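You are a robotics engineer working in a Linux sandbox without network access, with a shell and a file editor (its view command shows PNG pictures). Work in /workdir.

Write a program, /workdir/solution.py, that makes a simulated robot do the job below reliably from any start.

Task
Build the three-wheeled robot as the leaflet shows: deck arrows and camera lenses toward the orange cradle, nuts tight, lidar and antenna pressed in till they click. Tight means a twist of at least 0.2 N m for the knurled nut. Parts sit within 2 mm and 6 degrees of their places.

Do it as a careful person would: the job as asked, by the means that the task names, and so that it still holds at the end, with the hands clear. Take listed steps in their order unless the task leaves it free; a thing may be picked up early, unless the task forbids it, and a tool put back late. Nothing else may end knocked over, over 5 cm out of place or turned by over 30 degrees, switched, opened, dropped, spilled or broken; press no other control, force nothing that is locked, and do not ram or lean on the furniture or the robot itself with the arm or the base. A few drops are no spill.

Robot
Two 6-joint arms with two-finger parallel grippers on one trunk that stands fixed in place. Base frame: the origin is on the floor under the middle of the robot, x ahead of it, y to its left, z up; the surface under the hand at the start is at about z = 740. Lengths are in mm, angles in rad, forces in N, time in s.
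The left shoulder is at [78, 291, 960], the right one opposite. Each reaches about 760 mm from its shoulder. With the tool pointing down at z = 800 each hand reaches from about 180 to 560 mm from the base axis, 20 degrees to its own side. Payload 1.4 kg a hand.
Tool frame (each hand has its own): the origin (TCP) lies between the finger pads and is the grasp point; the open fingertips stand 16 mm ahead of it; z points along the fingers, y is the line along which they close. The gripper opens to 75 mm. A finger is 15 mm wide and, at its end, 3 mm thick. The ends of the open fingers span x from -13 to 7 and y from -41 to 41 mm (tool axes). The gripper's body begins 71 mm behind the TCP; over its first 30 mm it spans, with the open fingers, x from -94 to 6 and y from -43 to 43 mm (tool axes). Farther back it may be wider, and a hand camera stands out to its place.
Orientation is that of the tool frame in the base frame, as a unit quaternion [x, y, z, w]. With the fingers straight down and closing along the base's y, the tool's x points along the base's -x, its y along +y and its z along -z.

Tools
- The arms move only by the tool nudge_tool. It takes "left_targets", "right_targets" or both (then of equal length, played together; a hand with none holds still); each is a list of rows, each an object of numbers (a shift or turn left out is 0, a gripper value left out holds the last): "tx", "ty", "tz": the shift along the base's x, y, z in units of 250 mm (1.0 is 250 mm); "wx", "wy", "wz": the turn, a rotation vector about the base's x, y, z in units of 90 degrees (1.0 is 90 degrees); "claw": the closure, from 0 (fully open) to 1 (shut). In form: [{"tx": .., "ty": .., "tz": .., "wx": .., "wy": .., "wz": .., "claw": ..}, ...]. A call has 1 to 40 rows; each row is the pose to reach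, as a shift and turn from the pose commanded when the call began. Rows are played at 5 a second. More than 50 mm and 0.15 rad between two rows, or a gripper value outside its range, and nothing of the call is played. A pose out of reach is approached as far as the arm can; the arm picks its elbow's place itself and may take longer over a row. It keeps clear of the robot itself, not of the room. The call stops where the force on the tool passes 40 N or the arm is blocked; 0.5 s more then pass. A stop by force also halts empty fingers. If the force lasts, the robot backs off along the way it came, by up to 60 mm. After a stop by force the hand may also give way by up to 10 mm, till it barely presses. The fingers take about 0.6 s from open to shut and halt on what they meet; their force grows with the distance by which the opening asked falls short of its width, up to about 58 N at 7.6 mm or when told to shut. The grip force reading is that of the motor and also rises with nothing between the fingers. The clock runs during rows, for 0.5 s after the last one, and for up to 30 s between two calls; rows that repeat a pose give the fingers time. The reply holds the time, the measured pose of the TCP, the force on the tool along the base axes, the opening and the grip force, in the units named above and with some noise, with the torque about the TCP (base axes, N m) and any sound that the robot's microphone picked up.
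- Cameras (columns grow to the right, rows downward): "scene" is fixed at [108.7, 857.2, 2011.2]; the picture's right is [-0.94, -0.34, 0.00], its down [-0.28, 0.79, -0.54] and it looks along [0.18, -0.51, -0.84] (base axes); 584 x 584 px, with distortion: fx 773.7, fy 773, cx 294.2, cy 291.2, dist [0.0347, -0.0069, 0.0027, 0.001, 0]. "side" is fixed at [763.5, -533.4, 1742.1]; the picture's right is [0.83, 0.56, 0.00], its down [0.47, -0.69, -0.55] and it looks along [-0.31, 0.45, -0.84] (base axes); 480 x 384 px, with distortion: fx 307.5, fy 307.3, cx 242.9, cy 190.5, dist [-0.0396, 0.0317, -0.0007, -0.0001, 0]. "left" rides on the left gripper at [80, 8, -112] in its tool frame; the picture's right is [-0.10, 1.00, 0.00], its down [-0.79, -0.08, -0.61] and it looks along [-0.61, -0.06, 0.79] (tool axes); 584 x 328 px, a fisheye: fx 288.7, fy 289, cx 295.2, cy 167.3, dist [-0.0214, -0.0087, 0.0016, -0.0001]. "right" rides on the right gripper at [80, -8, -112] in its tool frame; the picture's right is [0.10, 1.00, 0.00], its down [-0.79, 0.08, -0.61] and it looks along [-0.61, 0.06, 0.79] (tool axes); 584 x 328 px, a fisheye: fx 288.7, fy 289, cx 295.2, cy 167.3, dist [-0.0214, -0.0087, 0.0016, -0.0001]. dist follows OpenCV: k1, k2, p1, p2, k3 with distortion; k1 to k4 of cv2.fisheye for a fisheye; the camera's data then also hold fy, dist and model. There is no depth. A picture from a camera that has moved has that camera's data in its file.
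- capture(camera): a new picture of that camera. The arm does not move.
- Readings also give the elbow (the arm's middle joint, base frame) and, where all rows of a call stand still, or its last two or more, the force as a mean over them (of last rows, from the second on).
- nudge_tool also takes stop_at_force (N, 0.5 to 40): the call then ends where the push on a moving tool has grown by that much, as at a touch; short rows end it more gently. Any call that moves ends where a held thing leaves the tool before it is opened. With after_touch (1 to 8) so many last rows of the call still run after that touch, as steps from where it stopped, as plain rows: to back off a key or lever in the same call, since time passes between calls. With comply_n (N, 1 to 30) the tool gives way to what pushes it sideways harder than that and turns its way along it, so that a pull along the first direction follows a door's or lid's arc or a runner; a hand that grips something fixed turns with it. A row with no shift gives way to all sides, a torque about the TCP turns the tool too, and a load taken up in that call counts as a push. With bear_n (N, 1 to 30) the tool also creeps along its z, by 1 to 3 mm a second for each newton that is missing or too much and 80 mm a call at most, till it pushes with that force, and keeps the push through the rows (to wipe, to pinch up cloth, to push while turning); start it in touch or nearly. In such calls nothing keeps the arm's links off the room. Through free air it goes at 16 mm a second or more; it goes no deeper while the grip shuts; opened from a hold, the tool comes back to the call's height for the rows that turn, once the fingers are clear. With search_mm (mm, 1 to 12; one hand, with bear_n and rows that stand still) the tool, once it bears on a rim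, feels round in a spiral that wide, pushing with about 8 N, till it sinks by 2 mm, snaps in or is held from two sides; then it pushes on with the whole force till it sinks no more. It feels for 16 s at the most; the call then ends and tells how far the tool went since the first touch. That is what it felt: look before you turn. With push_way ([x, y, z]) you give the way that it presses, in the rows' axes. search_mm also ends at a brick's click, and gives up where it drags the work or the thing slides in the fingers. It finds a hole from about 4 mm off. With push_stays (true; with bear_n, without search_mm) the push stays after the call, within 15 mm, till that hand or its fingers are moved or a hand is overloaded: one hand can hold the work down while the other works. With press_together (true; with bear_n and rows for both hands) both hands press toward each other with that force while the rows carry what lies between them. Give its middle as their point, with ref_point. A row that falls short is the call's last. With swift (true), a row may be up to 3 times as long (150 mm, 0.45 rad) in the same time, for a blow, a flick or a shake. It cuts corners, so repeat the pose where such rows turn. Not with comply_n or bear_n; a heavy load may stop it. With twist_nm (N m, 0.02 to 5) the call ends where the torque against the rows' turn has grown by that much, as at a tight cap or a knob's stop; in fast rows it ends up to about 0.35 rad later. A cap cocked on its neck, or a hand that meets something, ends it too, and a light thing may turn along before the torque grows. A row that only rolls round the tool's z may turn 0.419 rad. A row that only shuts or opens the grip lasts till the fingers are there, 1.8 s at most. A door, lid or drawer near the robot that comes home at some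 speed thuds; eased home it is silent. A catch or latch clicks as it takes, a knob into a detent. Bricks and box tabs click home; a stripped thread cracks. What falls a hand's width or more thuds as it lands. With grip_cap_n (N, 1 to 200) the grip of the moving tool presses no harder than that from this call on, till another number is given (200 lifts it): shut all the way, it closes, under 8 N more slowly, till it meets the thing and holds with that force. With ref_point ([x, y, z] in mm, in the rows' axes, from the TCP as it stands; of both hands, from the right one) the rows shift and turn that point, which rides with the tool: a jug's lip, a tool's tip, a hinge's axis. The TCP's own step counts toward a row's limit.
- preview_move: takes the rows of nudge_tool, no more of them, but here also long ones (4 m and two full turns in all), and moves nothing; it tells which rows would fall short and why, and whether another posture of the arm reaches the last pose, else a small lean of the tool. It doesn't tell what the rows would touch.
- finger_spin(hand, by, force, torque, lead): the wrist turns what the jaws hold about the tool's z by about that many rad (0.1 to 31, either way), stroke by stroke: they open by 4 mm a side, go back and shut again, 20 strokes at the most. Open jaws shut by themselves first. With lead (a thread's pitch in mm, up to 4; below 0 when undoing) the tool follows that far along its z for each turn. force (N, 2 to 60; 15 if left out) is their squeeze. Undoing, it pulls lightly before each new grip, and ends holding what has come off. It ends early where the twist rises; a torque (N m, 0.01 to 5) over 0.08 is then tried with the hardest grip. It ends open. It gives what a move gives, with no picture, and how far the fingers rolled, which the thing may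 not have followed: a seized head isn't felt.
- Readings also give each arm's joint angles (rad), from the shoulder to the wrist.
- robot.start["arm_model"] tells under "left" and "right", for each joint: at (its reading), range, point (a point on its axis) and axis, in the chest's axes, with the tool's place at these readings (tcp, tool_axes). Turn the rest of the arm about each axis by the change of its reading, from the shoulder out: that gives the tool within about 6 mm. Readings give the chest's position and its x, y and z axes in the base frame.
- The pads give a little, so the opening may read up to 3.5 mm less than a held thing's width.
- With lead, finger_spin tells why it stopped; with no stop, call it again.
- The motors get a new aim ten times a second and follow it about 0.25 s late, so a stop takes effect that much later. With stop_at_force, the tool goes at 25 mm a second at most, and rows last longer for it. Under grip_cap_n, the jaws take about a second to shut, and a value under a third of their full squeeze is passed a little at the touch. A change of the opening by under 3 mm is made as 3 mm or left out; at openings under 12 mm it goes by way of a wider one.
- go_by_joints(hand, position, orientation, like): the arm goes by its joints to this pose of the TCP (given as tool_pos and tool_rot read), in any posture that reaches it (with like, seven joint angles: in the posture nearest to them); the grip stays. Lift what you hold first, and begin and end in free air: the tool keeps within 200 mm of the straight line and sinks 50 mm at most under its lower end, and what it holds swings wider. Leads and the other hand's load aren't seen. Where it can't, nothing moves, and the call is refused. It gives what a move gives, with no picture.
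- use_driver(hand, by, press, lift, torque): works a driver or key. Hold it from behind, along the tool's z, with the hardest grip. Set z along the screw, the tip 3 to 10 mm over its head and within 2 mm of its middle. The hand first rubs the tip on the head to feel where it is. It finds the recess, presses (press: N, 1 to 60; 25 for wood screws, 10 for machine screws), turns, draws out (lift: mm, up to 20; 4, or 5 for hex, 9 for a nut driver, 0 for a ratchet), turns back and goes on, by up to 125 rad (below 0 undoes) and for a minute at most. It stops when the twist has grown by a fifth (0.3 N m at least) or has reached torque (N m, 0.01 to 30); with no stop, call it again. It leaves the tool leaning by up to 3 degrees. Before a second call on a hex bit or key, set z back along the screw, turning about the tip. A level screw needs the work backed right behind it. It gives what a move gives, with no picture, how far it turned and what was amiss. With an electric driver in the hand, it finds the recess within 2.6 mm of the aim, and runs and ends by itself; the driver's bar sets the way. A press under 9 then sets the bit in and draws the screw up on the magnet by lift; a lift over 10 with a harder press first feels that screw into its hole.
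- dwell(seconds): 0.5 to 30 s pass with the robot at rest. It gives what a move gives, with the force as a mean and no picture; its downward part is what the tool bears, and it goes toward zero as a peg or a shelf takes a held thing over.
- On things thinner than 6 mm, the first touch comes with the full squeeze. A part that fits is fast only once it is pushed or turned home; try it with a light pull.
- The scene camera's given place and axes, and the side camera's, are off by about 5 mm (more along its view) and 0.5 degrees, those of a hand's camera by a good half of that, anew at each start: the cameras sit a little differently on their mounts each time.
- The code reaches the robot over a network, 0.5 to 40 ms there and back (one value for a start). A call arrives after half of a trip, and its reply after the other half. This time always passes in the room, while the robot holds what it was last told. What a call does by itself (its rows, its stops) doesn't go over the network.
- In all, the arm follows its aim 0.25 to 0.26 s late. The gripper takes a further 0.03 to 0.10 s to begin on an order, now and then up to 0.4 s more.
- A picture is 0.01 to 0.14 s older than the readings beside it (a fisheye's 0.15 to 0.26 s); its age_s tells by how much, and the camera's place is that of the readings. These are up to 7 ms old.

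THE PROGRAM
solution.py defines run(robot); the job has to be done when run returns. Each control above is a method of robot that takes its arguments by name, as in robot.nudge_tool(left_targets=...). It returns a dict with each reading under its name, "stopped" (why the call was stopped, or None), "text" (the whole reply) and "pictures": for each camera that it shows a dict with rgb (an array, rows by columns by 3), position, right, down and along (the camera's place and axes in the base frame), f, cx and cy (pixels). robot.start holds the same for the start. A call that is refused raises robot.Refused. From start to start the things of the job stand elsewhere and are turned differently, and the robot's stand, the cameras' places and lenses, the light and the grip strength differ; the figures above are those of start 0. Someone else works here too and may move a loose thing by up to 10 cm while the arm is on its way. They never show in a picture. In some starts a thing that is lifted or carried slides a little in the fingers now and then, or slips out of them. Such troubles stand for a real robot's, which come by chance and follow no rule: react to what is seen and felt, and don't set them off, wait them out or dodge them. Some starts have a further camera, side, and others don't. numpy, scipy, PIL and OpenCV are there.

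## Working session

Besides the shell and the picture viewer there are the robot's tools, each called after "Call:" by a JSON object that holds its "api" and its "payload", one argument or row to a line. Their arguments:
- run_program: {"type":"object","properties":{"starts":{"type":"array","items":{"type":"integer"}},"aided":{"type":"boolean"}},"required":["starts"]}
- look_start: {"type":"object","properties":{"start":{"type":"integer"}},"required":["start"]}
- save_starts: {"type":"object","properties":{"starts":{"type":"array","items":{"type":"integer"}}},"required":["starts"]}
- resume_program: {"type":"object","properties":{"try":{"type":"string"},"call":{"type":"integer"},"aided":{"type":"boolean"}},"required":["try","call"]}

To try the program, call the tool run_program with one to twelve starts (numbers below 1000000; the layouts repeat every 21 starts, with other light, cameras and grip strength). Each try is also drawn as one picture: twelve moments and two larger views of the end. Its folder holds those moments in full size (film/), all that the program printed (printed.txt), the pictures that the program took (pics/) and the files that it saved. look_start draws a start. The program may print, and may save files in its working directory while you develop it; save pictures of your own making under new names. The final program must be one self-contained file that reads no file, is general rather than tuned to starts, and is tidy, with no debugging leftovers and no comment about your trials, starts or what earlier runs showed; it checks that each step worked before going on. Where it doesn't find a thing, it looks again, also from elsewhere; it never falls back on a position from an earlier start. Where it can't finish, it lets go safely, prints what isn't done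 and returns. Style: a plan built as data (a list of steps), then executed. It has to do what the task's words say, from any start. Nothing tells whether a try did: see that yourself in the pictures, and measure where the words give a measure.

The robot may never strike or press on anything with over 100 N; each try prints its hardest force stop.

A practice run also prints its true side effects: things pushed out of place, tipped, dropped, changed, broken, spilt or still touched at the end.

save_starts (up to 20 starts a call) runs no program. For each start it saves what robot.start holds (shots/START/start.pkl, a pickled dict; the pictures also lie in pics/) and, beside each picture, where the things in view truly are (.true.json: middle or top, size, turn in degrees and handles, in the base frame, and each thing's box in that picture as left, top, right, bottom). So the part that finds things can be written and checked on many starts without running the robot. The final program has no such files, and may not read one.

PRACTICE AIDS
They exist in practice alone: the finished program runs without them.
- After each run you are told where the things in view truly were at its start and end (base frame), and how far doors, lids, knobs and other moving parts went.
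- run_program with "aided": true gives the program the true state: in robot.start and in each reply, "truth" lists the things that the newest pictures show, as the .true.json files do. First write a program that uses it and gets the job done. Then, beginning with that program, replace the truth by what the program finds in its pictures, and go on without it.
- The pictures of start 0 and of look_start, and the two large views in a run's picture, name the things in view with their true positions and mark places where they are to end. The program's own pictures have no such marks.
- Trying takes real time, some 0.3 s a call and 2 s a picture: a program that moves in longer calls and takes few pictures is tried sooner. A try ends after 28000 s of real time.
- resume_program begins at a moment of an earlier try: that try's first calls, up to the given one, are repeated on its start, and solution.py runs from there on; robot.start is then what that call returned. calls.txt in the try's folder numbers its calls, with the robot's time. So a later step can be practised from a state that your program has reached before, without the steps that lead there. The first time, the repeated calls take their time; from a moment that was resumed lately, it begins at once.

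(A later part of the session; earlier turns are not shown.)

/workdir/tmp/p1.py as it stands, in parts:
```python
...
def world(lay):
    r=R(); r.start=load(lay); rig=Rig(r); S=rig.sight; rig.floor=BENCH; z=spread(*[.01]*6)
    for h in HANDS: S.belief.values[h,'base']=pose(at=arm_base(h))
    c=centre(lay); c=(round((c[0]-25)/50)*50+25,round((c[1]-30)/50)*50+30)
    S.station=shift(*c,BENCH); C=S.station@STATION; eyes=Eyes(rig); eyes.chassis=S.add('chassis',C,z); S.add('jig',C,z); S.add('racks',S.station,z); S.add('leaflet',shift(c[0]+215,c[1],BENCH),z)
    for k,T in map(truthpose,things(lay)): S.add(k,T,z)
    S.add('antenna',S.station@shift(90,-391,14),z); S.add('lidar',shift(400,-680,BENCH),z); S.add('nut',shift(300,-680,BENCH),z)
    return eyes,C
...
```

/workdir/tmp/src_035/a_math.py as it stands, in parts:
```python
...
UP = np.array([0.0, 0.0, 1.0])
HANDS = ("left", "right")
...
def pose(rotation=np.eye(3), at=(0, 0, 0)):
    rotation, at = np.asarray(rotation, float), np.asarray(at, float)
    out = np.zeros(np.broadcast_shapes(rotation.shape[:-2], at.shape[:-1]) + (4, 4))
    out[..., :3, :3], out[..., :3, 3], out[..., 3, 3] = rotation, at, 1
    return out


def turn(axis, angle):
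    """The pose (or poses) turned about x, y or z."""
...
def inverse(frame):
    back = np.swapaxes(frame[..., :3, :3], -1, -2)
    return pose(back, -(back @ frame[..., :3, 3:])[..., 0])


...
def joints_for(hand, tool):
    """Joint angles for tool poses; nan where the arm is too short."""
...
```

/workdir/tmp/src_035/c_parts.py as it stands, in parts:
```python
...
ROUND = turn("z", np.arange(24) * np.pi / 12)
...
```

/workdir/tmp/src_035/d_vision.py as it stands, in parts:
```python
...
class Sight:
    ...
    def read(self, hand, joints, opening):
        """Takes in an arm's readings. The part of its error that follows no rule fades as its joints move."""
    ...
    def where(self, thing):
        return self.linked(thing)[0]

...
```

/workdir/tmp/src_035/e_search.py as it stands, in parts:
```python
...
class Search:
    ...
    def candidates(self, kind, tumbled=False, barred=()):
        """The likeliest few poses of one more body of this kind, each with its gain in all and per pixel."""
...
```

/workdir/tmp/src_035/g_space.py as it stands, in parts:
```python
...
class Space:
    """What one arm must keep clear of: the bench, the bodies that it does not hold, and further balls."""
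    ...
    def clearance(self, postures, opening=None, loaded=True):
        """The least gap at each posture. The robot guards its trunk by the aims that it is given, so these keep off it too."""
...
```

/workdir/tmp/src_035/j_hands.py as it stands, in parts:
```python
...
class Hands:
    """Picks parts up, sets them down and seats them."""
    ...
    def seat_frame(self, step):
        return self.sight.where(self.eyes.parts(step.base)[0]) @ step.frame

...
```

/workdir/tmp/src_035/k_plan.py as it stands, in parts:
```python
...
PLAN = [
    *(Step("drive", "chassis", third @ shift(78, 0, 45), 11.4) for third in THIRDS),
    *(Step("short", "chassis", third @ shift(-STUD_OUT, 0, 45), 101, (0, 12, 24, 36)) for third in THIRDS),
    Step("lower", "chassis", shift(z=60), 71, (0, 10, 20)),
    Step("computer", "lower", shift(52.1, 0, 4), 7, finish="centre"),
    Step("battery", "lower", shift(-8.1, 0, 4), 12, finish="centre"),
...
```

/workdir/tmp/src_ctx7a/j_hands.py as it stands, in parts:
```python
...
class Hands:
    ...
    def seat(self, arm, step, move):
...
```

```bash
cd /workdir && W=230 ./n 035 "  rub\|  see\|checkpoint\|hover\|\] plan\|\] down\|gripped" | sed -n '/STEP 13/,/STEP 16/p' | cut -c1-230 | head -150
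```

```text
[575 1378s] === STEP 13 nut
[575 1378s] move right 26.20 True [489.9 -18.49 864.77] [ 13.79 72.66 52.74 46.9 -29.51 102.68] [ 45.97 50.18 66.08 57.02 28.54 -105.54]
[583 1388s] pick miss [ 0.91 0.29 -0.83 0.02 -0.15 -0.08] above 18.18 opening 37.20
[599 1428s] approach [-2.5 0.51 1.58 1.87 -2.95 0.01] lean [ 1.87 -3.33 -0. ]
[611 1480s] verify 0.82 [ 0.06 0.48 0.98 0.05 0.54 -0. ] 0.83 [ 0.2 0.73 1.24 0.71 -0.05 0. ]
[612 1483s] stroke right 150.00 lean 37.50 [ 0. -0. 8.] ((25.00 58.00 45.00 71.00 -37.00 -78.00) (40.00 63.00 34.00 80.00 37.00 84.00))
[619 1492s] pick miss [ 3.1 -0.24 -0.21 -0.07 0.35 0.12] above 21.26 opening 42.20
[622 1498s] swing 0.00 h 5.74 M (0.03 -0.05 -0.03) 42.60 0.00 lag [-0.42 1.17 -0.34 1.56 -0.4 -2.55] off [ 4.93 -3.06 2.11]
[623 1511s] swing 150.00 h 5.74 M (-0.03 0.11 0.07) 26.40 16.30 lag [ 0.33 1.55 -0.92 1.4 0.96 2.55] off [1.7 1.19 1.32]
[624 1523s] swing 0.00 h 5.37 M (-0.01 -0.04 -0.06) 42.20 0.00 lag [-0.29 1.18 -0.42 1.57 -0.37 -2.51] off [ 3.56 -3.13 1.24]
[625 1537s] swing 150.00 h 5.37 M (0.03 0.12 0.09) 25.90 13.80 lag [0.28 0.79 0.71 0.17 1.39 2.48] off [0.1 1.11 1.4 ]
[626 1550s] swing 0.00 h 4.99 M (0.02 -0.03 -0.03) 43.00 0.00 lag [-0.29 0.88 -0.03 1.21 -0.36 -2.22] off [ 3.51 -3.04 0.4 ]
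[628 1552s] height 5.15
[629 1564s] swing 150.00 h 5.15 M (-0.04 0.14 0.05) 25.80 15.40 lag [ 0.26 1.5 -0.72 1.38 1.37 2.78] off [0.17 1.64 0.47]
[630 1577s] swing 0.00 h 4.77 M (0.02 -0.02 -0.05) 42.80 0.00 lag [-0.34 1.45 -1.11 1.55 -0.2 -1.95] off [ 4.06 -1.05 0.47]
[631 1591s] swing 150.00 h 4.77 M (0.00 0.11 0.10) 25.70 15.00 lag [ 0.32 1.71 -1.23 1.56 0.96 1.78] off [1.65 1.55 1.3 ]
[632 1604s] swing 0.00 h 4.40 M (0.00 0.02 -0.08) 42.70 0.20 lag [-0.28 1.23 -0.5 1.49 -0.2 -2.46] off [ 3.86 -2.56 1.46]
[633 1619s] swing 150.00 h 4.40 M (-0.01 0.13 0.04) 25.90 15.00 lag [ 0.26 1.61 -1.01 1.52 1.38 2.77] off [0.01 1.52 0.97]
[634 1633s] swing 0.00 h 4.02 M (0.07 0.01 -0.05) 42.80 0.10 lag [-0.44 1.52 -1.04 1.78 -0.33 -2.51] off [ 4.79 -1.66 1.3 ]
[636 1634s] height 4.30
[637 1647s] swing 150.00 h 4.30 M (0.02 0.14 0.09) 25.80 15.20 lag [0.27 0.82 0.61 0.29 1.12 1.87] off [0.89 1.82 1.07]
[638 1659s] swing 0.00 h 3.92 M (0.03 -0.04 -0.04) 42.70 0.10 lag [-0.37 0.96 0.11 1.16 -0.21 -2.25] off [ 4.73 -3.15 1.94]
[639 1671s] swing 150.00 h 3.92 M (0.03 0.15 0.07) 25.80 14.30 lag [0.31 1.04 0.29 0.76 1.38 2.77] off [0.53 2.12 1.76]
[640 1685s] swing 0.00 h 3.55 M (0.02 0.00 -0.03) 42.80 0.00 lag [-0.44 1.51 -1.08 1.97 -0.33 -2.65] off [ 4.86 -2.16 1.13]
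[641 1699s] swing 150.00 h 3.55 M (0.01 0.17 0.07) 25.70 14.20 lag [ 0.29 1.86 -1.43 1.63 1.32 1.57] off [0.37 1.69 1.27]
[642 1710s] swing 0.00 h 3.17 M (0.01 -0.05 -0.05) 42.70 0.00 lag [-0.29 1.33 -0.78 1.59 -0.5 -2.35] off [ 3.04 -2.31 0.71]
[644 1712s] height 3.37
[645 1728s] swing 150.00 h 3.37 M (-0.02 0.18 0.06) 25.80 15.00 lag [ 0.24 1.78 -1.41 1.88 1.52 2.62] off [-0.33 2.08 -0.03]
[646 1742s] swing 0.00 h 2.99 M (0.03 -0.02 -0.05) 42.80 0.00 lag [-0.37 0.96 -0.09 1.12 -0.4 -2.37] off [ 4.02 -2.33 0.76]
[647 1756s] swing 150.00 h 2.99 M (-0.03 0.17 0.08) 25.80 14.70 lag [ 0.28 1.25 -0.45 1.14 1.51 2.1 ] off [-0.18 2.04 0.2 ]
[648 1770s] swing 0.00 h 2.62 M (-0.03 -0.04 -0.05) 42.70 0.00 lag [-0.15 1.51 -1.22 1.76 -0.52 -2.37] off [ 1.64 -1.96 0.29]
[649 1784s] swing 150.00 h 2.62 M (-0.07 0.19 0.06) 25.90 15.90 lag [ 0.1 1.26 -0.56 1.23 1.79 2.52] off [-2.54 2.08 -0.58]
[650 1799s] swing 0.00 h 2.24 M (-0.01 -0.07 -0.03) 43.00 0.10 lag [-0.28 1.22 -0.66 1.68 -0.64 -2.65] off [ 2.73 -2.9 0.23]
[652 1801s] height 2.40
[653 1816s] swing 150.00 h 2.40 M (-0.03 0.18 0.13) 25.80 13.90 lag [ 0.15 2.05 -2.07 2.15 1.35 1.76] off [-0.56 1.94 -0.32]
[654 1830s] swing 0.00 h 2.03 M (-0.02 0.03 -0.04) 42.80 0.00 lag [-0.16 0.91 -0.29 1.5 -0.54 -2.37] off [ 1.96 -3.67 -0.6 ]
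[655 1846s] swing 150.00 h 2.03 M (-0.01 0.20 0.11) 25.90 14.70 lag [ 0.03 1.89 -2.08 2.34 1.71 2.53] off [-2.96 2.15 -1.76]
[656 1860s] swing 0.00 h 1.65 M (-0.01 -0.02 -0.07) 43.00 0.00 lag [-0.25 1.57 -1.54 1.91 -0.82 -2.27] off [ 1.63 -1.41 -1.03]
[657 1874s] swing 150.00 h 1.65 M (-0.02 0.20 0.09) 26.00 15.20 lag [ 0.01 1.35 -0.94 1.43 2.02 2.47] off [-3.99 1.96 -1.71]
[658 1888s] swing 0.00 h 1.28 M (-0.03 -0.06 -0.06) 43.00 0.10 lag [-0.22 1.41 -1.1 1.62 -0.77 -2.09] off [ 1.58 -1.92 -0.3 ]
[660 1889s] height 1.30
[661 1904s] swing 150.00 h 1.30 M (-0.03 0.20 0.09) 25.90 14.60 lag [-0.03 1.81 -1.68 1.79 1.88 2.52] off [-3.43 1.98 -0.79]
[662 1919s] swing 0.00 h 0.93 M (0.05 -0.01 -0.05) 43.00 0.20 lag [-0.3 0.74 -0.02 1.25 -0.41 -2.49] off [ 3.47 -2.97 -0.78]
[663 1931s] swing 118.26 h 0.93 M (-0.12 0.02 0.11) 25.90 15.20 lag [ 0.18 1.19 -1.06 1.64 1.44 2.43] off [ 0.77 2.25 -0.91]
[664 1939s] swing 150.00 h 0.63 M (-0.05 0.16 0.10) 25.90 15.00 lag [ 0.27 1.95 -2.19 2.49 1.5 2.64] off [-0.17 1.85 -1.4 ]
[665 1954s] swing 0.00 h 0.55 M (-0.01 0.00 -0.03) 43.00 0.10 lag [-0.38 1.18 -0.33 1.43 -0.13 -2.5 ] off [ 5.01 -2.66 2.04]
[666 1963s] swing 36.00 h 0.55 M (-0.06 -0.11 0.11) 25.70 14.20 lag [ 0.05 -2.12 1.12 -0.76 1.27 1.27] off [4.35 0.32 2.26]
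[667 1970s] swing 72.00 h 0.46 M (-0.06 -0.11 0.11) 25.70 15.40 lag [0.18 0.75 0.06 0.42 1.57 2.28] off [3.37 1.9 1.05]
[668 1978s] swing 108.00 h 0.37 M (-0.09 0.01 0.12) 25.80 14.60 lag [ 0.25 1.55 -1.44 2.19 1.54 2.48] off [1.85 2.16 1.5 ]
[669 1984s] swing 144.00 h 0.28 M (-0.03 0.18 0.05) 25.80 14.60 lag [ 0.22 1.43 -0.84 1.41 1.14 2.8 ] off [0.65 1.84 1. ]
[670 1990s] swing 150.00 h 0.19 M (-0.03 0.17 0.07) 25.70 14.50 lag [ 0.26 1.72 -1.26 1.61 1.2 1.84] off [0.48 1.81 0.97]
[671 2005s] swing 0.00 h 0.18 M (0.00 -0.03 -0.03) 42.70 0.00 lag [-0.35 1.24 -0.76 1.77 -0.22 -2.39] off [ 4.45 -2.65 0.45]
[673 2007s] height 0.49
[674 2015s] swing 36.00 h 0.49 M (-0.08 -0.05 0.12) 25.70 14.60 lag [-0.03 -1.91 0.49 -0.33 0.97 1.07] off [3.59 0.56 0.86]
[675 2022s] swing 72.00 h 0.40 M (-0.08 -0.12 0.09) 25.70 14.50 lag [0.23 0.54 0.18 0.18 1.68 2.19] off [ 2.78 1.77 -0.52]
[676 2029s] swing 108.00 h 0.31 M (-0.11 -0.01 0.27) 25.80 15.50 lag [ 0.26 1.57 -1.84 2.58 1.83 2.99] off [ 1.14 2.08 -0.13]
[677 2035s] swing 66.00 h 0.22 M (-0.01 -0.02 -0.06) 42.80 0.00 lag [-0.23 1.51 -1.58 0.73 -1.43 -1.66] off [-3.17 -1.03 -1.81]
[679 2036s] swing 84.00 h 0.22 M (0.04 -0.03 0.07) 42.80 0.10 lag [ 0.06 1.52 -1.5 1.36 1.51 1.56] off [-1.1 2.91 -0.08]
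[680 2037s] swing 66.00 h 0.22 M (-0.03 0.04 -0.07) 42.80 0.00 lag [ 0.02 -1.88 0.43 -0.67 -1.41 -1.61] off [ 0.09 -3.67 -0.23]
[682 2048s] swing 84.00 h 0.22 M (-0.05 -0.02 0.33) 25.60 29.90 lag [ 0.24 1.22 -1.4 1.87 1.91 2.76] off [ 1.07 2.08 -0.9 ]
[682 2048s] tighten 0.26
[683 2051s] swing 66.00 h 0.22 M (-0.06 0.08 -0.12) 42.60 0.00 lag [ 0.04 -1.87 0.44 -0.37 -1.13 -1.59] off [ 1.33 -3.23 0.44]
[685 2061s] swing 84.00 h 0.22 M (0.00 -0.03 0.27) 25.90 42.50 lag [ 0.26 1.14 -0.97 1.25 2.03 2.86] off [ 0.85 2.11 -0.23]
[685 2061s] tighten 0.20
[686 2065s] swing 66.00 h 0.22 M (-0.07 0.06 -0.07) 42.80 0.10 lag [-0.07 -1.99 0.7 -0.66 -1.42 -1.78] off [ 1.46 -2.94 0.34]
[688 2078s] swing 84.00 h 0.22 M (0.17 0.09 0.69) 25.40 53.40 lag [ 0.46 1.41 -1.67 2.16 2.82 3.96] off [ 1.1 1.84 -0.64]
[688 2078s] tighten 0.62
[689 2082s] swing 66.00 h 0.22 M (-0.01 -0.04 -0.09) 42.40 0.10 lag [-0.06 -1.81 0.67 0.59 -1.03 -1.5 ] off [-1.76 -1.7 -0.03]
[691 2094s] swing 84.00 h 0.22 M (0.04 0.03 0.63) 25.40 51.70 lag [ 0.25 1.26 -1.02 0.66 2.41 4.19] off [-1.53 1.72 -0.59]
[691 2094s] tighten 0.56
[696 2104s] verify 0.86 [ 0.63 0.86 -0.42 0.07 -0.12 0. ] 0.86 [ 1.94 1.64 -1.34 0.43 -0.57 0. ]
[696 2106s] === STEP 14 nut
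[696 2106s] move right 26.20 True [390.92 37.75 864.65] [ -2.77 39.71 110.84 41.62 -8.18 36.9 ] [ 34.39 47.53 64.38 68.02 -15.36 94.25]
[704 2116s] pick miss [ 1.42 -0.43 -1.24 -0.16 0.13 0.03] above 17.76 opening 42.20
[718 2148s] approach [-0.36 0.5 3.37 2.5 -2.9 0. ] lean [ 2.7 -2.7 -0. ]
[727 2168s] verify 0.80 [-0.2 0.16 0.53 0.9 0.4 0. ] 0.81 [-0.32 0.35 0.65 1.67 0.65 0. ]
[728 2170s] stroke left 210.00 lean 0.00 [0. 0. 9.8] ((-32.00 37.00 78.00 66.00 1.00 -92.00) (-43.00 34.00 82.00 64.00 1.00 107.00))
[736 2179s] pick miss [ 0.86 -1.24 0.18 0.16 0.21 -0. ] above 16.74 opening 39.20
[737 2183s] swing 0.00 h 6.10 M (0.00 0.10 -0.06) 39.40 0.00 lag [ 0.02 -1.95 1.1 -1.38 -0.64 -1.87] off [-4.56 1.26 0.44]
[738 2201s] swing 210.00 h 6.10 M (-0.10 -0.09 0.09) 25.90 13.30 lag [ 0.19 -2.02 1. -0.95 0.92 1.72] off [-3.78 -0.68 -0.49]
[739 2208s] swing 0.00 h 5.57 M (-0.01 0.08 -0.02) 39.80 0.00 lag [-0.04 -1.51 0.87 -1.27 -0.43 -1.86] off [-3.54 0.77 3.15]
[740 2223s] swing 210.00 h 5.57 M (-0.05 -0.08 0.05) 25.90 14.70 lag [ 0.28 -1.68 0.91 -0.96 0.56 2.29] off [-2.37 -0.71 1.31]
[741 2234s] swing 0.00 h 5.05 M (0.00 0.10 -0.06) 38.90 0.10 lag [-0.03 -2.07 1.16 -1.26 -0.42 -1.86] off [-3.59 0.02 0.38]
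[743 2235s] height 4.92
[744 2251s] swing 210.00 h 4.92 M (-0.12 -0.11 0.06) 26.20 15.60 lag [ 0.24 -1.67 0.47 -0.61 0.93 2.41] off [-2.47 -0.7 -0.26]
[745 2262s] swing 0.00 h 4.40 M (0.01 0.06 -0.03) 39.10 0.00 lag [ 0.01 -1.79 1.09 -1.34 -0.65 -1.88] off [-4.35 0.32 2.25]
[746 2277s] swing 210.00 h 4.40 M (-0.13 -0.09 0.08) 26.30 15.20 lag [ 0.14 -1.63 0.64 -0.45 0.79 2.4 ] off [-4.19 -0.59 0.8 ]
[747 2285s] swing 0.00 h 3.87 M (-0.04 0.10 -0.03) 39.40 0.10 lag [-0.05 -2.21 1.45 -1.24 -0.53 -1.87] off [-3.72 -1.35 0.75]
[748 2299s] swing 210.00 h 3.87 M (-0.11 -0.12 0.09) 25.90 13.40 lag [ 0.25 -1.78 0.52 -0.42 0.92 1.8 ] off [-3.44 -0.55 -0.79]
[749 2306s] swing 0.00 h 3.35 M (-0.01 0.09 -0.06) 39.80 0.00 lag [-0.06 -1.64 0.69 -0.85 -0.53 -1.88] off [-3.56 0.03 1.53]
[751 2308s] height 3.33
[752 2324s] swing 210.00 h 3.33 M (-0.07 -0.09 0.08) 25.90 14.90 lag [ 0.24 -1.76 0.59 -0.78 1.01 2.01] off [-2.85 -0.23 0.03]
[753 2330s] swing 0.00 h 2.80 M (-0.03 0.07 -0.05) 39.80 0.10 lag [ 0.1 -1.7 0.8 -1.03 -0.74 -1.9 ] off [-5.07 0.53 1.63]
[754 2347s] swing 210.00 h 2.80 M (-0.09 -0.06 0.07) 25.90 15.40 lag [ 0.13 -1.51 0.26 -0.06 0.9 2.1 ] off [-4.37 -0.58 0.09]
[755 2354s] swing 0.00 h 2.28 M (-0.03 0.05 -0.05) 38.90 0.20 lag [ 0.08 -1.84 1.16 -1.37 -0.4 -1.66] off [-4.29 0.12 2.07]
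[756 2373s] swing 210.00 h 2.28 M (-0.11 -0.05 0.07) 26.20 15.00 lag [ 0.21 -1.49 0.37 -0.24 0.91 2.26] off [-3.81 -0.7 0.64]
[757 2385s] swing 0.00 h 1.75 M (0.00 0.10 -0.06) 39.10 0.20 lag [-0.1 -1.84 1.06 -1.13 -0.81 -2.18] off [-3.73 -0.14 1.82]
[759 2387s] height 1.67
[760 2402s] swing 210.00 h 1.67 M (-0.07 -0.06 0.09) 26.40 16.40 lag [ 0.11 -1.56 0.34 -0.38 0.97 2.16] off [-4.69 -0.73 0.41]
[761 2412s] swing 0.00 h 1.14 M (-0.02 0.07 -0.08) 39.40 0.10 lag [-0.09 -1.99 1.26 -1.22 -0.41 -1.91] off [-2.99 -0.8 1.39]
[762 2429s] swing 195.26 h 1.14 M (-0.06 -0.16 0.06) 25.90 13.90 lag [-0.04 -1.84 0.84 -0.81 0.1 2.15] off [-3.12 -0.04 0.16]
[763 2436s] swing 210.00 h 0.65 M (-0.16 -0.05 0.07) 25.90 12.90 lag [-0.6 -1.58 0.47 -0.47 -0.78 1.78] off [-1.79 -0.08 0.31]
[764 2445s] swing 0.00 h 0.62 M (-0.01 0.07 -0.04) 39.80 0.00 lag [-0.03 -1.57 0.59 -0.8 -0.51 -1.7 ] off [-3.82 0.18 1.61]
[765 2452s] swing 36.00 h 0.62 M (0.04 -0.01 0.06) 25.90 15.60 lag [-0.47 1.09 -0.65 0.01 0.24 2.03] off [-2.03 0.12 0.56]
[766 2460s] swing 72.00 h 0.53 M (0.19 -0.05 0.07) 25.80 15.60 lag [-0.48 1.33 -0.91 0.22 0.47 1.92] off [-2.29 -0.46 0.68]
[767 2468s] swing 108.00 h 0.44 M (0.05 -0.19 0.13) 25.80 15.50 lag [-0.56 -1.94 0.66 -1.39 0.64 2.14] off [-1.24 -0.78 1.16]
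[768 2477s] swing 144.00 h 0.35 M (0.00 -0.06 0.25) 26.20 17.70 lag [-0.57 -1.75 0.58 -0.74 0.57 2.93] off [ 0.3 -0.83 0.68]
[769 2481s] swing 96.00 h 0.26 M (-0.08 0.00 -0.05) 39.20 0.00 lag [ 0.35 -1.35 -0.39 0.13 -0.7 -1.56] off [1.37 1.1 0.46]
[771 2488s] swing 114.00 h 0.26 M (0.01 -0.01 0.07) 39.20 0.10 lag [-0.23 1.26 -0.5 0.54 0.87 1.58] off [ 1.03 -1.61 1.3 ]
[772 2492s] swing 96.00 h 0.26 M (0.08 0.01 -0.07) 39.20 0.10 lag [ 0.25 1.58 -1.24 -0.6 0.68 -1.2 ] off [1.1 1.2 0.3]
[774 2505s] swing 114.00 h 0.26 M (0.00 0.07 0.40) 25.60 25.00 lag [-0.51 -2.04 0.99 -0.76 -0.58 3.37] off [ 1.93 -0.16 0.72]
[774 2505s] tighten 0.33
[775 2510s] swing 96.00 h 0.26 M (-0.03 -0.05 -0.08) 39.50 0.00 lag [ 0.38 1.38 -1.13 0.82 0.75 -1.56] off [-0.72 0.72 -0.34]
[777 2527s] swing 114.00 h 0.26 M (-0.04 0.02 0.34) 25.40 31.70 lag [-0.48 -1.52 -0.06 -0.07 -0.47 2.96] off [ 0.82 -0.08 -0.06]
[777 2527s] tighten 0.27
[782 2538s] verify 0.68 [-0.27 -0.11 -0.12 0.45 0.04 0. ] 0.68 [-0.27 -0.1 -0.36 0.95 0.29 0. ]
[782 2540s] === STEP 15 nut
[782 2540s] move right 26.20 True [390.41 -75.94 864.56] [ 0.69 22.02 137.1 21.92 1.07 -94.65] [ 39.59 31.26 87.31 62.33 -0.44 -95.42]
[789 2550s] pick miss [-0.08 1.41 -0.45 -0.2 -0.06 0.25] above 16.81 opening 42.20
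[804 2589s] approach [-0.9 1.2 3.12 1.82 -2.93 0. ] lean [ 1.91 -3.31 -0. ]
[813 2618s] verify 0.61 [-0.03 0.24 0.68 0.29 -0.55 0. ] 0.61 [ 0.02 0.27 0.73 0.35 -0.76 0. ]
[814 2622s] stroke right 210.00 lean 0.00 [ 0. -0. 9.8] ((39.00 31.00 87.00 62.00 -1.00 -96.00) (27.00 30.00 89.00 62.00 -0.00 102.00))
[821 2631s] pick miss [ 1.32 0.6 0.62 -0.17 0.46 -0.11] above 16.64 opening 37.20
[822 2637s] swing 0.00 h 6.02 M (-0.08 -0.03 -0.04) 35.80 0.00 lag [ 0.03 -2.07 1.28 -0.97 -0.65 -1.86] off [-3.75 -0.94 0.18]
[823 2655s] swing 210.00 h 6.02 M (0.07 -0.14 0.08) 26.50 16.00 lag [ 0.05 -1.89 0.76 -0. 1.24 2.5 ] off [-4.44 1.12 -0.61]
[824 2665s] swing 0.00 h 5.49 M (-0.06 0.04 -0.07) 36.50 0.10 lag [-0.02 -1.66 0.64 -0.68 -0.71 -1.91] off [-2.83 1.04 0.48]
[825 2678s] swing 210.00 h 5.49 M (0.09 -0.10 0.09) 25.90 13.20 lag [-0.07 -1.87 0.83 -0.1 1.05 2.11] off [-4.9 1.14 -0.29]
[826 2686s] swing 0.00 h 4.97 M (-0.06 0.02 -0.05) 35.90 0.10 lag [ 0.08 -1.62 0.7 -0.83 -0.92 -1.92] off [-3.96 1.48 1.09]
[828 2687s] height 4.97
[829 2703s] swing 210.00 h 4.97 M (0.05 -0.08 0.09) 26.40 15.90 lag [-0.14 -1.8 0.72 -0.09 1.07 2.23] off [-5.89 0.96 -0.03]
[830 2715s] swing 0.00 h 4.45 M (-0.03 0.02 -0.04) 35.40 0.20 lag [ 0.07 -1.83 0.99 -0.75 -0.82 -2.04] off [-3.8 -0.06 0.95]
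[831 2733s] swing 210.00 h 4.45 M (0.05 -0.04 0.08) 26.20 15.20 lag [-0.08 -1.67 0.58 0.08 1.05 2.11] off [-4.94 0.84 0.03]
[832 2745s] swing 0.00 h 3.92 M (-0.07 -0.02 -0.02) 36.20 0.10 lag [-0.03 -1.95 1.09 -0.96 -0.65 -1.87] off [-2.67 0.19 0.39]
[833 2764s] swing 210.00 h 3.92 M (0.09 -0.14 0.09) 25.80 16.70 lag [ 0.04 -1.98 0.89 -0.15 1.11 2.61] off [-4.3 0.95 -0.74]
[834 2774s] swing 0.00 h 3.40 M (-0.06 0.02 -0.04) 35.80 0.00 lag [ 0.05 -2.05 1.05 -0.83 -0.53 -1.91] off [-3.01 0.1 -0.5 ]
[836 2776s] height 3.37
[837 2794s] swing 210.00 h 3.37 M (0.04 -0.15 0.08) 26.40 17.00 lag [ 0.05 -1.97 0.64 0.05 1.06 2.5 ] off [-3.76 1.22 -1.39]
[838 2808s] swing 0.00 h 2.85 M (-0.08 0.00 -0.02) 35.40 0.10 lag [ 0.18 -1.78 0.53 -0.59 -0.66 -1.94] off [-3.97 1.66 -0.86]
[839 2827s] swing 210.00 h 2.85 M (0.08 -0.13 0.06) 25.90 13.70 lag [ 0.02 -1.9 0.54 0.2 1.05 2.21] off [-4.2 0.96 -1.71]
[840 2843s] swing 0.00 h 2.32 M (-0.07 0.02 -0.01) 35.90 0.10 lag [ 0.18 -1.77 0.68 -0.56 -0.71 -1.77] off [-4.27 0.67 -0.09]
[841 2862s] swing 210.00 h 2.32 M (0.06 -0.10 0.06) 26.20 15.00 lag [-0.1 -2.08 0.99 -0.19 1.13 2.27] off [-5.37 1.1 -0.97]
[842 2886s] swing 0.00 h 1.80 M (-0.03 -0.08 -0.16) 36.00 0.10 lag [-1.03 -1.55 1.38 2.18 3.35 -2.34] off [ 14.44 -16.83 2.37]
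[844 2893s] height 1.25
[845 2918s] swing 210.00 h 1.25 M (0.04 -0.08 0.07) 25.20 10.60 lag [ 0.37 -1.85 0.93 -0.62 -0.37 2.13] off [ 5.26 1.73 -1.16]
[846 2940s] swing 0.00 h 0.72 M (0.00 -0.08 -0.16) 36.00 0.00 lag [-0.83 -1.38 1.52 3.2 3.49 -5.28] off [ 13.01 -19.59 4.33]
[847 2951s] swing 43.38 h 0.72 M (0.06 0.05 0.06) 24.10 0.10 lag [-0.77 1.75 -1.21 2.7 2.33 2. ] off [11.02 -2.47 1.26]
[848 2965s] swing 79.38 h 0.61 M (0.09 0.15 0.14) 24.80 12.10 lag [-0.31 1.44 -0.72 2.64 1.23 1.26] off [ 9.19 -2.1 1.13]
[849 2977s] swing 115.38 h 0.52 M (0.06 0.04 0.13) 25.00 6.10 lag [-0.11 -1.76 1.06 1.32 0.24 1.18] off [11.25 -0.6 1.53]
[850 2985s] swing 151.38 h 0.43 M (0.09 -0.07 0.11) 25.00 6.80 lag [-0.02 -1.65 0.93 1.05 -0.4 2.17] off [10.38 1.98 1.07]
[851 2993s] swing 187.38 h 0.34 M (-0.01 -0.08 0.08) 25.00 6.20 lag [ 0.2 -1.69 0.97 -0.02 -2.03 2.21] off [7.64 2.9 0.86]
```

```bash
cd /workdir && cat > tmp/s2.py <<'EOF'
exec(open('/workdir/tmp/p1.py').read().split("if __name__")[0])
def stroke(self, body, seat, extra, low):
        grasps, turns = self.grasps[body.kind], np.concatenate([ROUND[::-1]] * 2)
        costs = self.costs(body, pose(at=seat[:3, 3]-low*UP) @ ROUND[::-1], grasps.tools, grasps.widths + extra, 8, stretch=0)
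        costs = np.tile(costs, (1, 2, 1)) + grasps.costs + np.where(grasps.tools[:, 2, 2] < -0.68, 0, 30)
        best = np.inf, None, None
        for count in range(3, 16):
            spans = sliding_window_view(costs, count, 1)
            effort = (spans.mean(-1) + 6) / (count - 1)
            side, first, grasp = np.unravel_index(effort.argmin(), effort.shape)
            if effort.min() < best[0]:
                best = effort.min(), self.rig.arms[HANDS[side]], turns[first] @ grasps.tools[grasp], (count - 1) * radians(15)
        return best
H=None
for lay in map(int,sys.argv[1:]):
    eyes,C=world(lay); rig=eyes.rig; S=rig.sight
    if H is None: H=Hands(eyes)
    H.eyes,H.rig,H.sight=eyes,rig,S; P=H.planner; P.rig,P.sight=rig,S
    for step in PLAN[:16]:
        body=H.candidates(step)[0]; S.belief.values[body]=H.seat_frame(step); body.seated=True
        if step.finish=='screw':
            foot=S.where(body)[:3,3]; s=f'{lay} {foot[:2].round()}'
            for extra,low in ((5,0),(11,2),(11,-1.5)):
                e,arm,first,span=(list(stroke(P,body,H.seat_frame(step),extra,low))+[0])[:4]
                if arm is None: s+=' | none'; continue
                tools=lambda a: pose(at=foot)@turn('z',-np.asarray(a))@first
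                T=tools(np.linspace(0,span,30)); Q=arm.joints_for(T); sp=Space(arm,skip=[body])
                gap=sp.clearance(Q,37.2,loaded=False).min()
                g=inverse(first)@np.r_[0,0,11.65,1]
                s+=f' | {arm.hand[0]} {np.degrees(span):3.0f} lean {np.degrees(np.arccos(-first[2,2])):2.0f} z{g[2]:4.1f} gap {gap:.1f} e{e:.1f}'
            print(s,flush=True)
EOF
OMP_NUM_THREADS=1 python tmp/s2.py 0 1 2 3 4 5 6 9 11 20
```

```text
0 [491. -20.] | r 150 lean 30 z 9.1 gap 4.5 e0.8 | r 150 lean 30 z 9.1 gap 4.5 e0.9 | r 150 lean 30 z 9.1 gap 4.5 e0.8
0 [392.  37.] | l 210 lean  0 z 9.8 gap 0.6 e0.6 | l 195 lean 38 z12.2 gap 0.7 e0.9 | l 210 lean  8 z11.5 gap 0.6 e0.7
0 [392. -77.] | r 210 lean  0 z 9.8 gap 0.7 e0.6 | r 210 lean  8 z 9.8 gap -0.1 e0.9 | r 210 lean  8 z11.5 gap 0.6 e0.7
1 [591.  30.] | l  90 lean 45 z 8.0 gap 2.1 e1.4 | l  90 lean 45 z11.7 gap 7.4 e1.6 | l  90 lean 45 z 8.0 gap 2.1 e1.3
1 [492.  87.] | l 210 lean  8 z 8.0 gap 0.0 e0.7 | l 210 lean  8 z 9.8 gap 0.2 e1.0 | l 210 lean  8 z11.5 gap 0.6 e0.7
1 [492. -27.] | r 150 lean 30 z 9.1 gap 0.4 e0.9 | r 150 lean 38 z12.2 gap 0.8 e1.2 | r 150 lean 38 z12.2 gap 0.8 e1.0
2 [591. -20.] | r  90 lean 45 z 8.0 gap 2.1 e1.4 | r  90 lean 45 z11.7 gap 7.4 e1.6 | r  90 lean 45 z 8.0 gap 2.1 e1.3
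2 [492.  37.] | l 150 lean 30 z 9.1 gap 0.4 e0.9 | l 150 lean 38 z12.2 gap 0.8 e1.2 | l 150 lean 38 z12.2 gap 0.8 e1.0
2 [492. -77.] | r 210 lean  8 z 8.0 gap 0.0 e0.7 | r 210 lean  8 z 9.8 gap 0.2 e1.0 | r 210 lean  8 z11.5 gap 0.6 e0.7
3 [541.  30.] | l 120 lean 38 z 8.0 gap 2.1 e1.1 | l 120 lean 38 z12.2 gap 7.4 e1.2 | l 120 lean 38 z 8.0 gap 2.1 e1.0
3 [442.  87.] | l 210 lean  0 z 9.8 gap 0.7 e0.6 | l 210 lean 23 z11.5 gap 0.4 e0.9 | l 210 lean  8 z11.5 gap 0.6 e0.7
3 [442. -27.] | r 210 lean  8 z 8.0 gap 0.0 e0.7 | r 210 lean  8 z 9.8 gap 0.2 e1.0 | r 210 lean  8 z11.5 gap 0.6 e0.7
4 [541. -70.] | r 135 lean 38 z 8.0 gap 2.1 e0.9 | r 135 lean 38 z12.2 gap 7.4 e1.0 | r 135 lean 38 z 8.0 gap 2.1 e0.9
4 [442. -13.] | r 210 lean  8 z 8.0 gap -0.2 e0.7 | r 135 lean 30 z 9.1 gap 1.4 e1.0 | r 210 lean  8 z11.5 gap 0.3 e0.7
4 [ 442. -127.] | r 210 lean  0 z 9.8 gap 0.7 e0.6 | r 195 lean 38 z12.2 gap 1.2 e0.9 | r 210 lean  8 z11.5 gap 0.6 e0.7
5 [591. -20.] | r  90 lean 45 z 8.0 gap 2.1 e1.4 | r  90 lean 45 z11.7 gap 7.4 e1.6 | r  90 lean 45 z 8.0 gap 2.1 e1.3
5 [492.  37.] | l 150 lean 30 z 9.1 gap 0.4 e0.9 | l 150 lean 38 z12.2 gap 0.8 e1.2 | l 150 lean 38 z12.2 gap 0.8 e1.0
5 [492. -77.] | r 210 lean  8 z 8.0 gap 0.0 e0.7 | r 210 lean  8 z 9.8 gap 0.2 e1.0 | r 210 lean  8 z11.5 gap 0.6 e0.7
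6 [541.  30.] | l 120 lean 38 z 8.0 gap 2.1 e1.1 | l 120 lean 38 z12.2 gap 7.4 e1.2 | l 120 lean 38 z 8.0 gap 2.1 e1.0
6 [442.  87.] | l 210 lean  0 z 9.8 gap 0.7 e0.6 | l 210 lean 23 z11.5 gap 0.4 e0.9 | l 210 lean  8 z11.5 gap 0.6 e0.7
6 [442. -27.] | r 210 lean  8 z 8.0 gap 0.0 e0.7 | r 210 lean  8 z 9.8 gap 0.2 e1.0 | r 210 lean  8 z11.5 gap 0.6 e0.7
9 [641.  30.] | l  45 lean 45 z 8.0 gap 2.1 e2.8 | l  45 lean 45 z11.7 gap 7.4 e3.1 | l  45 lean 45 z 8.0 gap 2.1 e2.6
9 [542.  87.] | l 135 lean 30 z 9.1 gap 0.3 e1.0 | l 135 lean 38 z12.2 gap 0.9 e1.3 | l 135 lean 38 z12.2 gap 0.9 e1.1
9 [542. -27.] | r 120 lean 38 z12.2 gap 1.0 e1.2 | l 105 lean 45 z11.7 gap 2.3 e1.5 | r 120 lean 38 z12.2 gap 1.0 e1.2
11 [491. -20.] | r 150 lean 30 z 9.1 gap 4.5 e0.8 | r 150 lean 30 z 9.1 gap 4.5 e0.9 | r 150 lean 30 z 9.1 gap 4.5 e0.8
11 [392.  37.] | l 210 lean  0 z 9.8 gap 0.6 e0.6 | l 195 lean 38 z12.2 gap 0.7 e0.9 | l 210 lean  8 z11.5 gap 0.6 e0.7
11 [392. -77.] | r 210 lean  0 z 9.8 gap 0.7 e0.6 | r 210 lean  8 z 9.8 gap -0.1 e0.9 | r 210 lean  8 z11.5 gap 0.6 e0.7
20 [641.  30.] | l  45 lean 45 z 8.0 gap 2.1 e2.8 | l  45 lean 45 z11.7 gap 7.4 e3.1 | l  45 lean 45 z 8.0 gap 2.1 e2.6
20 [542.  87.] | l 135 lean 30 z 9.1 gap 0.3 e1.0 | l 135 lean 38 z12.2 gap 0.9 e1.3 | l 135 lean 38 z12.2 gap 0.9 e1.1
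20 [542. -27.] | r 120 lean 38 z12.2 gap 1.0 e1.2 | l 105 lean 45 z11.7 gap 2.3 e1.5 | r 120 lean 38 z12.2 gap 1.0 e1.2
```

```bash
cd /workdir && grep "  see\|=== STEP\|missed\|TROUBLE" runs/035*/notes.txt | sed 's/  */ /g' | awk '{k=$1; if(k==p){printf " | %s", substr($0,index($0,"see")+4)} else {printf "\n%s",$0}; p=k}' | cut -c1-260
```

```text
[61 113s] === STEP 0 drive
[75 138s] see (0.61) 1.52 0.56 | (0.60) 1.72 0.55 | (0.00) 0.00 0.30
[78 145s] see (0.61) 0.90 0.59 | (0.63) 1.25 0.59 | (0.00) 0.00 0.30
[83 157s] see (0.62 0.63) 0.35 0.62 | (0.62 0.62) 0.51 0.61 | (0.62 0.62) 0.39 0.61 | (0.63 0.62) 0.65 0.60 | (0.00 0.60) 3.42 0.35 | (0.65 0.59) 0.77 0.60
[100 194s] === STEP 1 drive
[112 213s] see (0.51) 0.53 0.50 | (0.51) 0.83 0.49 | (0.00) 0.00 0.30
[116 229s] see (0.56) 1.45 0.52 | (0.56) 1.64 0.52 | (0.00) 0.00 0.30
[136 260s] see (0.72) 0.70 0.70 | (0.72) 0.72 0.70 | (0.72) 0.67 0.70
[139 271s] see (0.81) 1.04 0.78 | (0.81) 1.48 0.77 | (0.51) 23.03 0.26
[144 283s] see (0.76 0.66) 0.66 0.69 | (0.65 0.77) 0.67 0.69 | (0.76 0.65) 0.90 0.68 | (0.65 0.77) 0.97 0.68 | (0.43 0.00) 22.08 0.11 | (0.68 0.75) 1.02 0.69
[154 301s] === STEP 2 drive
[167 320s] see (0.52) 0.75 0.49 | (0.51) 0.72 0.49 | (0.00) 0.00 0.30
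[170 331s] see (0.50) 0.97 0.48 | (0.51) 1.33 0.47 | (0.00) 0.00 0.30
[173 337s] see (0.54) 0.28 0.53 | (0.54) 0.49 0.52 | (0.47) 1.67 0.42
[191 379s] === STEP 3 short
[205 404s] see (0.90) 1.14 0.86
[208 414s] see (0.96) 0.64 0.94
[213 426s] see (0.96 0.93) 0.24 0.94
[228 462s] === STEP 4 short
[240 485s] see (0.75) 1.73 0.70 | (0.86) 2.79 0.78 | (0.88) 4.81 0.74
[244 502s] see (0.55) 1.86 0.50 | (0.52) 3.78 0.42 | (0.43) 17.11 0.18
[249 517s] see (0.56 0.55) 2.39 0.49 | (0.58 0.49) 1.66 0.49 | (0.68 0.67) 1.92 0.62 | (0.84 0.52) 8.38 0.44 | (0.59 0.85) 8.41 0.48 | (0.89 0.55) 8.71 0.47
[281 611s] === STEP 5 short
[293 635s] see (0.79) 1.69 0.74 | (0.82) 4.44 0.69 | (0.72) 13.52 0.47
[296 643s] see (0.81) 1.09 0.78 | (0.82) 3.05 0.73 | (0.56) 18.06 0.31
[301 658s] see (0.80 0.90) 3.20 0.76
[313 691s] === STEP 6 lower
[325 708s] see (0.77) 0.95 0.74 | (0.78) 1.05 0.75 | (0.00) 0.00 0.30
[329 718s] see (0.00) 0.00 0.30 | (0.76) 6.74 0.57 | (0.77) 6.79 0.58
[334 727s] see (0.77 0.82) 0.55 0.78
[350 774s] === STEP 7 computer
[365 791s] see (0.75) 0.71 0.73 | (0.75) 0.80 0.72 | (0.56) 6.17 0.38
[369 803s] see (0.48) 1.12 0.45 | (0.48) 2.11 0.42 | (0.00) 0.00 0.30
[374 811s] see (0.59 0.62) 1.38 0.57 | (0.62 0.60) 1.46 0.57 | (0.61 0.62) 1.71 0.57 | (0.62 0.60) 1.72 0.56 | (0.00 0.63) 2.02 0.41 | (0.63 0.60) 1.83 0.56
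[384 848s] see (0.61 0.63) 0.25 0.62 | (0.67 0.61) 0.27 0.63 | (0.60 0.50) 1.26 0.51 | (0.67 0.62) 0.46 0.63 | (0.49 0.00) 18.70 0.14 | (0.58 0.62) 0.72 0.58
[390 863s] === STEP 8 battery
[402 878s] see (0.76) 0.74 0.73 | (0.76) 0.79 0.73 | (0.76) 0.91 0.73
[405 885s] see (0.67) 0.52 0.65 | (0.67) 0.79 0.65 | (0.67) 0.83 0.65
[410 893s] see (0.69 0.67) 0.57 0.67 | (0.67 0.69) 0.56 0.67 | (0.69 0.67) 0.73 0.66 | (0.67 0.70) 0.79 0.66 | (0.70 0.67) 0.76 0.66 | (0.67 0.69) 0.91 0.66
[428 967s] see (0.71 0.69) 0.48 0.68 | (0.69 0.70) 0.35 0.68 | (0.71 0.69) 0.60 0.68 | (0.69 0.70) 0.52 0.68 | (0.70 0.68) 0.65 0.67 | (0.66 0.70) 0.47 0.67
[434 997s] see (0.70) 0.57 0.69 | (0.71) 1.16 0.68 | (0.71) 1.31 0.67
[439 1008s] === STEP 9 long
[452 1032s] see (0.95) 1.95 0.90
[455 1043s] see (0.96) 1.32 0.92
[460 1058s] see (0.92 0.90) 1.44 0.87
[476 1117s] === STEP 10 long
[488 1145s] see (0.94) 1.31 0.90
[492 1162s] see (0.95) 1.50 0.91
[497 1172s] see (0.95 0.89) 1.72 0.87
[512 1233s] === STEP 11 long
[524 1260s] see (0.82) 2.38 0.75 | (0.83) 4.02 0.71 | (0.83) 4.78 0.69
[527 1268s] see (0.89) 0.71 0.87
[532 1277s] see (0.87 0.87) 2.71 0.79
[543 1311s] === STEP 12 upper
[555 1325s] see (0.89) 0.60 0.87
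[559 1335s] see (0.89) 0.24 0.89
[564 1345s] see (0.89 0.82) 0.23 0.85
[575 1378s] === STEP 13 nut
[588 1395s] see (0.90) 1.79 0.85 | (0.90) 2.12 0.84 | (0.89) 3.48 0.79
[593 1415s] see (0.93) 1.23 0.89
[598 1426s] see (0.92 0.83) 0.78 0.85
[696 2106s] === STEP 14 nut
[709 2123s] see (0.65) 1.74 0.60 | (0.66) 2.31 0.59 | (0.00) 0.00 0.30
[712 2131s] see (0.63) 0.61 0.62 | (0.64) 1.08 0.61 | (0.00) 0.00 0.30
[717 2143s] see (0.57 0.76) 1.50 0.62 | (0.74 0.55) 1.36 0.61 | (0.57 0.79) 2.00 0.63 | (0.78 0.53) 1.70 0.60 | (0.00 0.78) 1.96 0.48 | (0.78 0.52) 1.66 0.60
[782 2540s] === STEP 15 nut
[794 2557s] see (0.00) 0.00 0.30 | (0.00) 0.00 0.30 | (0.00) 0.00 0.30
[798 2568s] see (0.00) 0.00 0.30 | (0.00) 0.00 0.30 | (0.00) 0.00 0.30
[803 2583s] see (0.00 0.80) 1.58 0.51 | (0.80 0.00) 1.58 0.51 | (0.00 0.71) 1.71 0.46 | (0.71 0.00) 1.71 0.46 | (0.00 0.72) 1.62 0.47 | (0.74 0.00) 1.85 0.47
[891 3284s] === STEP 16 antenna
[912 3320s] see (0.75) 2.42 0.68 | (0.82) 7.79 0.60 | (0.69) 7.57 0.47
[915 3328s] see (0.77) 2.04 0.71 | (0.81) 6.07 0.64 | (0.68) 6.50 0.50
[920 3338s] see (0.77 0.82) 2.27 0.73 | (0.69 0.80) 1.65 0.70 | (0.81 0.85) 2.65 0.75 | 0 3338s] TROUBLE the right arm does not reach that far
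[923 3346s] TROUBLE the right arm was stopped: right hand out of reach, approached as far as the arm can
[927 3350s] see (0.83) 0.76 0.81 | (0.87) 5.13 0.72 | (0.61) 4.85 0.47
[930 3360s] see (0.76) 0.87 0.73 | (0.76) 3.21 0.67 | (0.67) 2.08 0.62
[952 3400s] see (0.83) 2.33 0.77 | (0.85) 4.61 0.72 | (0.86) 6.46 0.67
[955 3410s] see (0.89) 1.16 0.85
[960 3420s] see (0.84 0.82) 3.21 0.74 | (0.84 0.77) 3.29 0.71 | (0.85 0.83) 3.65 0.74 | (0.84 0.77) 3.82 0.69 | (0.86 0.84) 3.70 0.74 | (0.84 0.76) 3.91 0.69
[974 3521s] === STEP 17 lidar
[990 3546s] see (0.76) 1.33 0.72 | (0.76) 1.40 0.72 | (0.62) 4.42 0.49
[993 3556s] see (0.77) 0.69 0.75 | (0.76) 0.81 0.74 | (0.78) 0.79 0.76
[998 3568s] see (0.78 0.85) 0.55 0.80
[1019 3690s] === STEP 18 stereo
[1036 3713s] see (0.74) 1.42 0.70 | (0.75) 3.25 0.66 | (0.00) 0.00 0.30
[1039 3723s] see (0.57) 2.60 0.50 | (0.60) 8.64 0.35 | (0.45) 26.15 0.20
[1044 3736s] see (0.50 0.78) 4.68 0.50 | (0.77 0.43) 4.66 0.47 | (0.50 0.78) 5.11 0.50 | (0.77 0.44) 5.08 0.46 | (0.00 0.71) 4.97 0.36 | (0.69 0.43) 5.13 0.41
[1054 3800s] see (0.50 0.74) 0.34 0.61 | (0.72 0.44) 0.28 0.58 | (0.79 0.00) 8.34 0.31 | (0.73 0.49) 0.42 0.60 | (0.50 0.00) 23.38 0.15 | (0.71 0.00) 0.64 0.49
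```

```bash
cd /workdir && sed -n '/def fit/,/def presence/p' src/d_vision.py | head -150; grep -n "JOINT_LOW\|JOINT_HIGH" src/*.py | head
```

```text
    def fit(self, picture, body, least=0.45):
        """Corrects the belief by the body's edges in the picture, if at least that share of them is found.

        Gives the share, 0 if it is less, and None where the picture shows too little of the body.
        """
        belief = self.belief
        prior, step, slack = belief.values, np.zeros(len(belief.cov)), np.inf
        for _ in range(5):
            edges = self.edges(picture, body)
            if edges is None:
                belief.values = prior
                return None
            relation = self.relation(body, picture)
            cross = belief.cov @ relation.T
            cov, done = relation @ cross + spread(0.02, 0.02, 0.02, 0.01, 0.01, 0.01), relation @ step
            unsure = np.sqrt(np.percentile(((edges.slopes @ cov) * edges.slopes).sum(1), 80))
            if min(slack, unsure) > 7:
                step, slack = cross @ np.linalg.solve(cov, Canvas(self, picture, body).align(self, body, cov)), 4
                belief.values = belief.stepped(prior, step)
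                continue
            slack = min(slack, unsure)
            reach = np.ceil(2.8 * slack + 2.5)
            self.search(picture, edges, reach)
            information, gradient, share = self.match(edges, cov * (slack / unsure) ** 2, reach)
            gain = cross @ np.linalg.inv(np.eye(6) + information @ cov)
            step, slack = gain @ (gradient + information @ done), 1.2
            belief.values = belief.stepped(prior, step)
            if np.percentile(abs(edges.slopes @ (relation @ step - done)), 90) < 1.2:
                break
        if not body.kind.startswith("finger"): note("   fit", picture.camera, body.kind, share, len(edges.index), self.presence(picture, body), "moved", relation @ step * np.repeat([1, 57.3], 3), "sd", np.sqrt(np.diag(cov)) * np.repeat([1, 57.3], 3))  #dbg
        if share < least:
            belief.values = prior
            return 0.0
        belief.cov -= gain @ information @ cross.T
        belief.cov = (belief.cov + belief.cov.T) / 2
        return share
src/a_math.py:97:JOINT_LOW = np.array([-2.55, -1.535, 0.035, -1.535, -1.535, -2.059])
src/a_math.py:98:JOINT_HIGH = np.array([2.55, 2.059, 3.054, 1.535, 1.535, 2.059])
src/f_arm.py:94:        room = np.minimum(np.minimum(read, joints) - JOINT_LOW, JOINT_HIGH - np.maximum(read, joints))
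```

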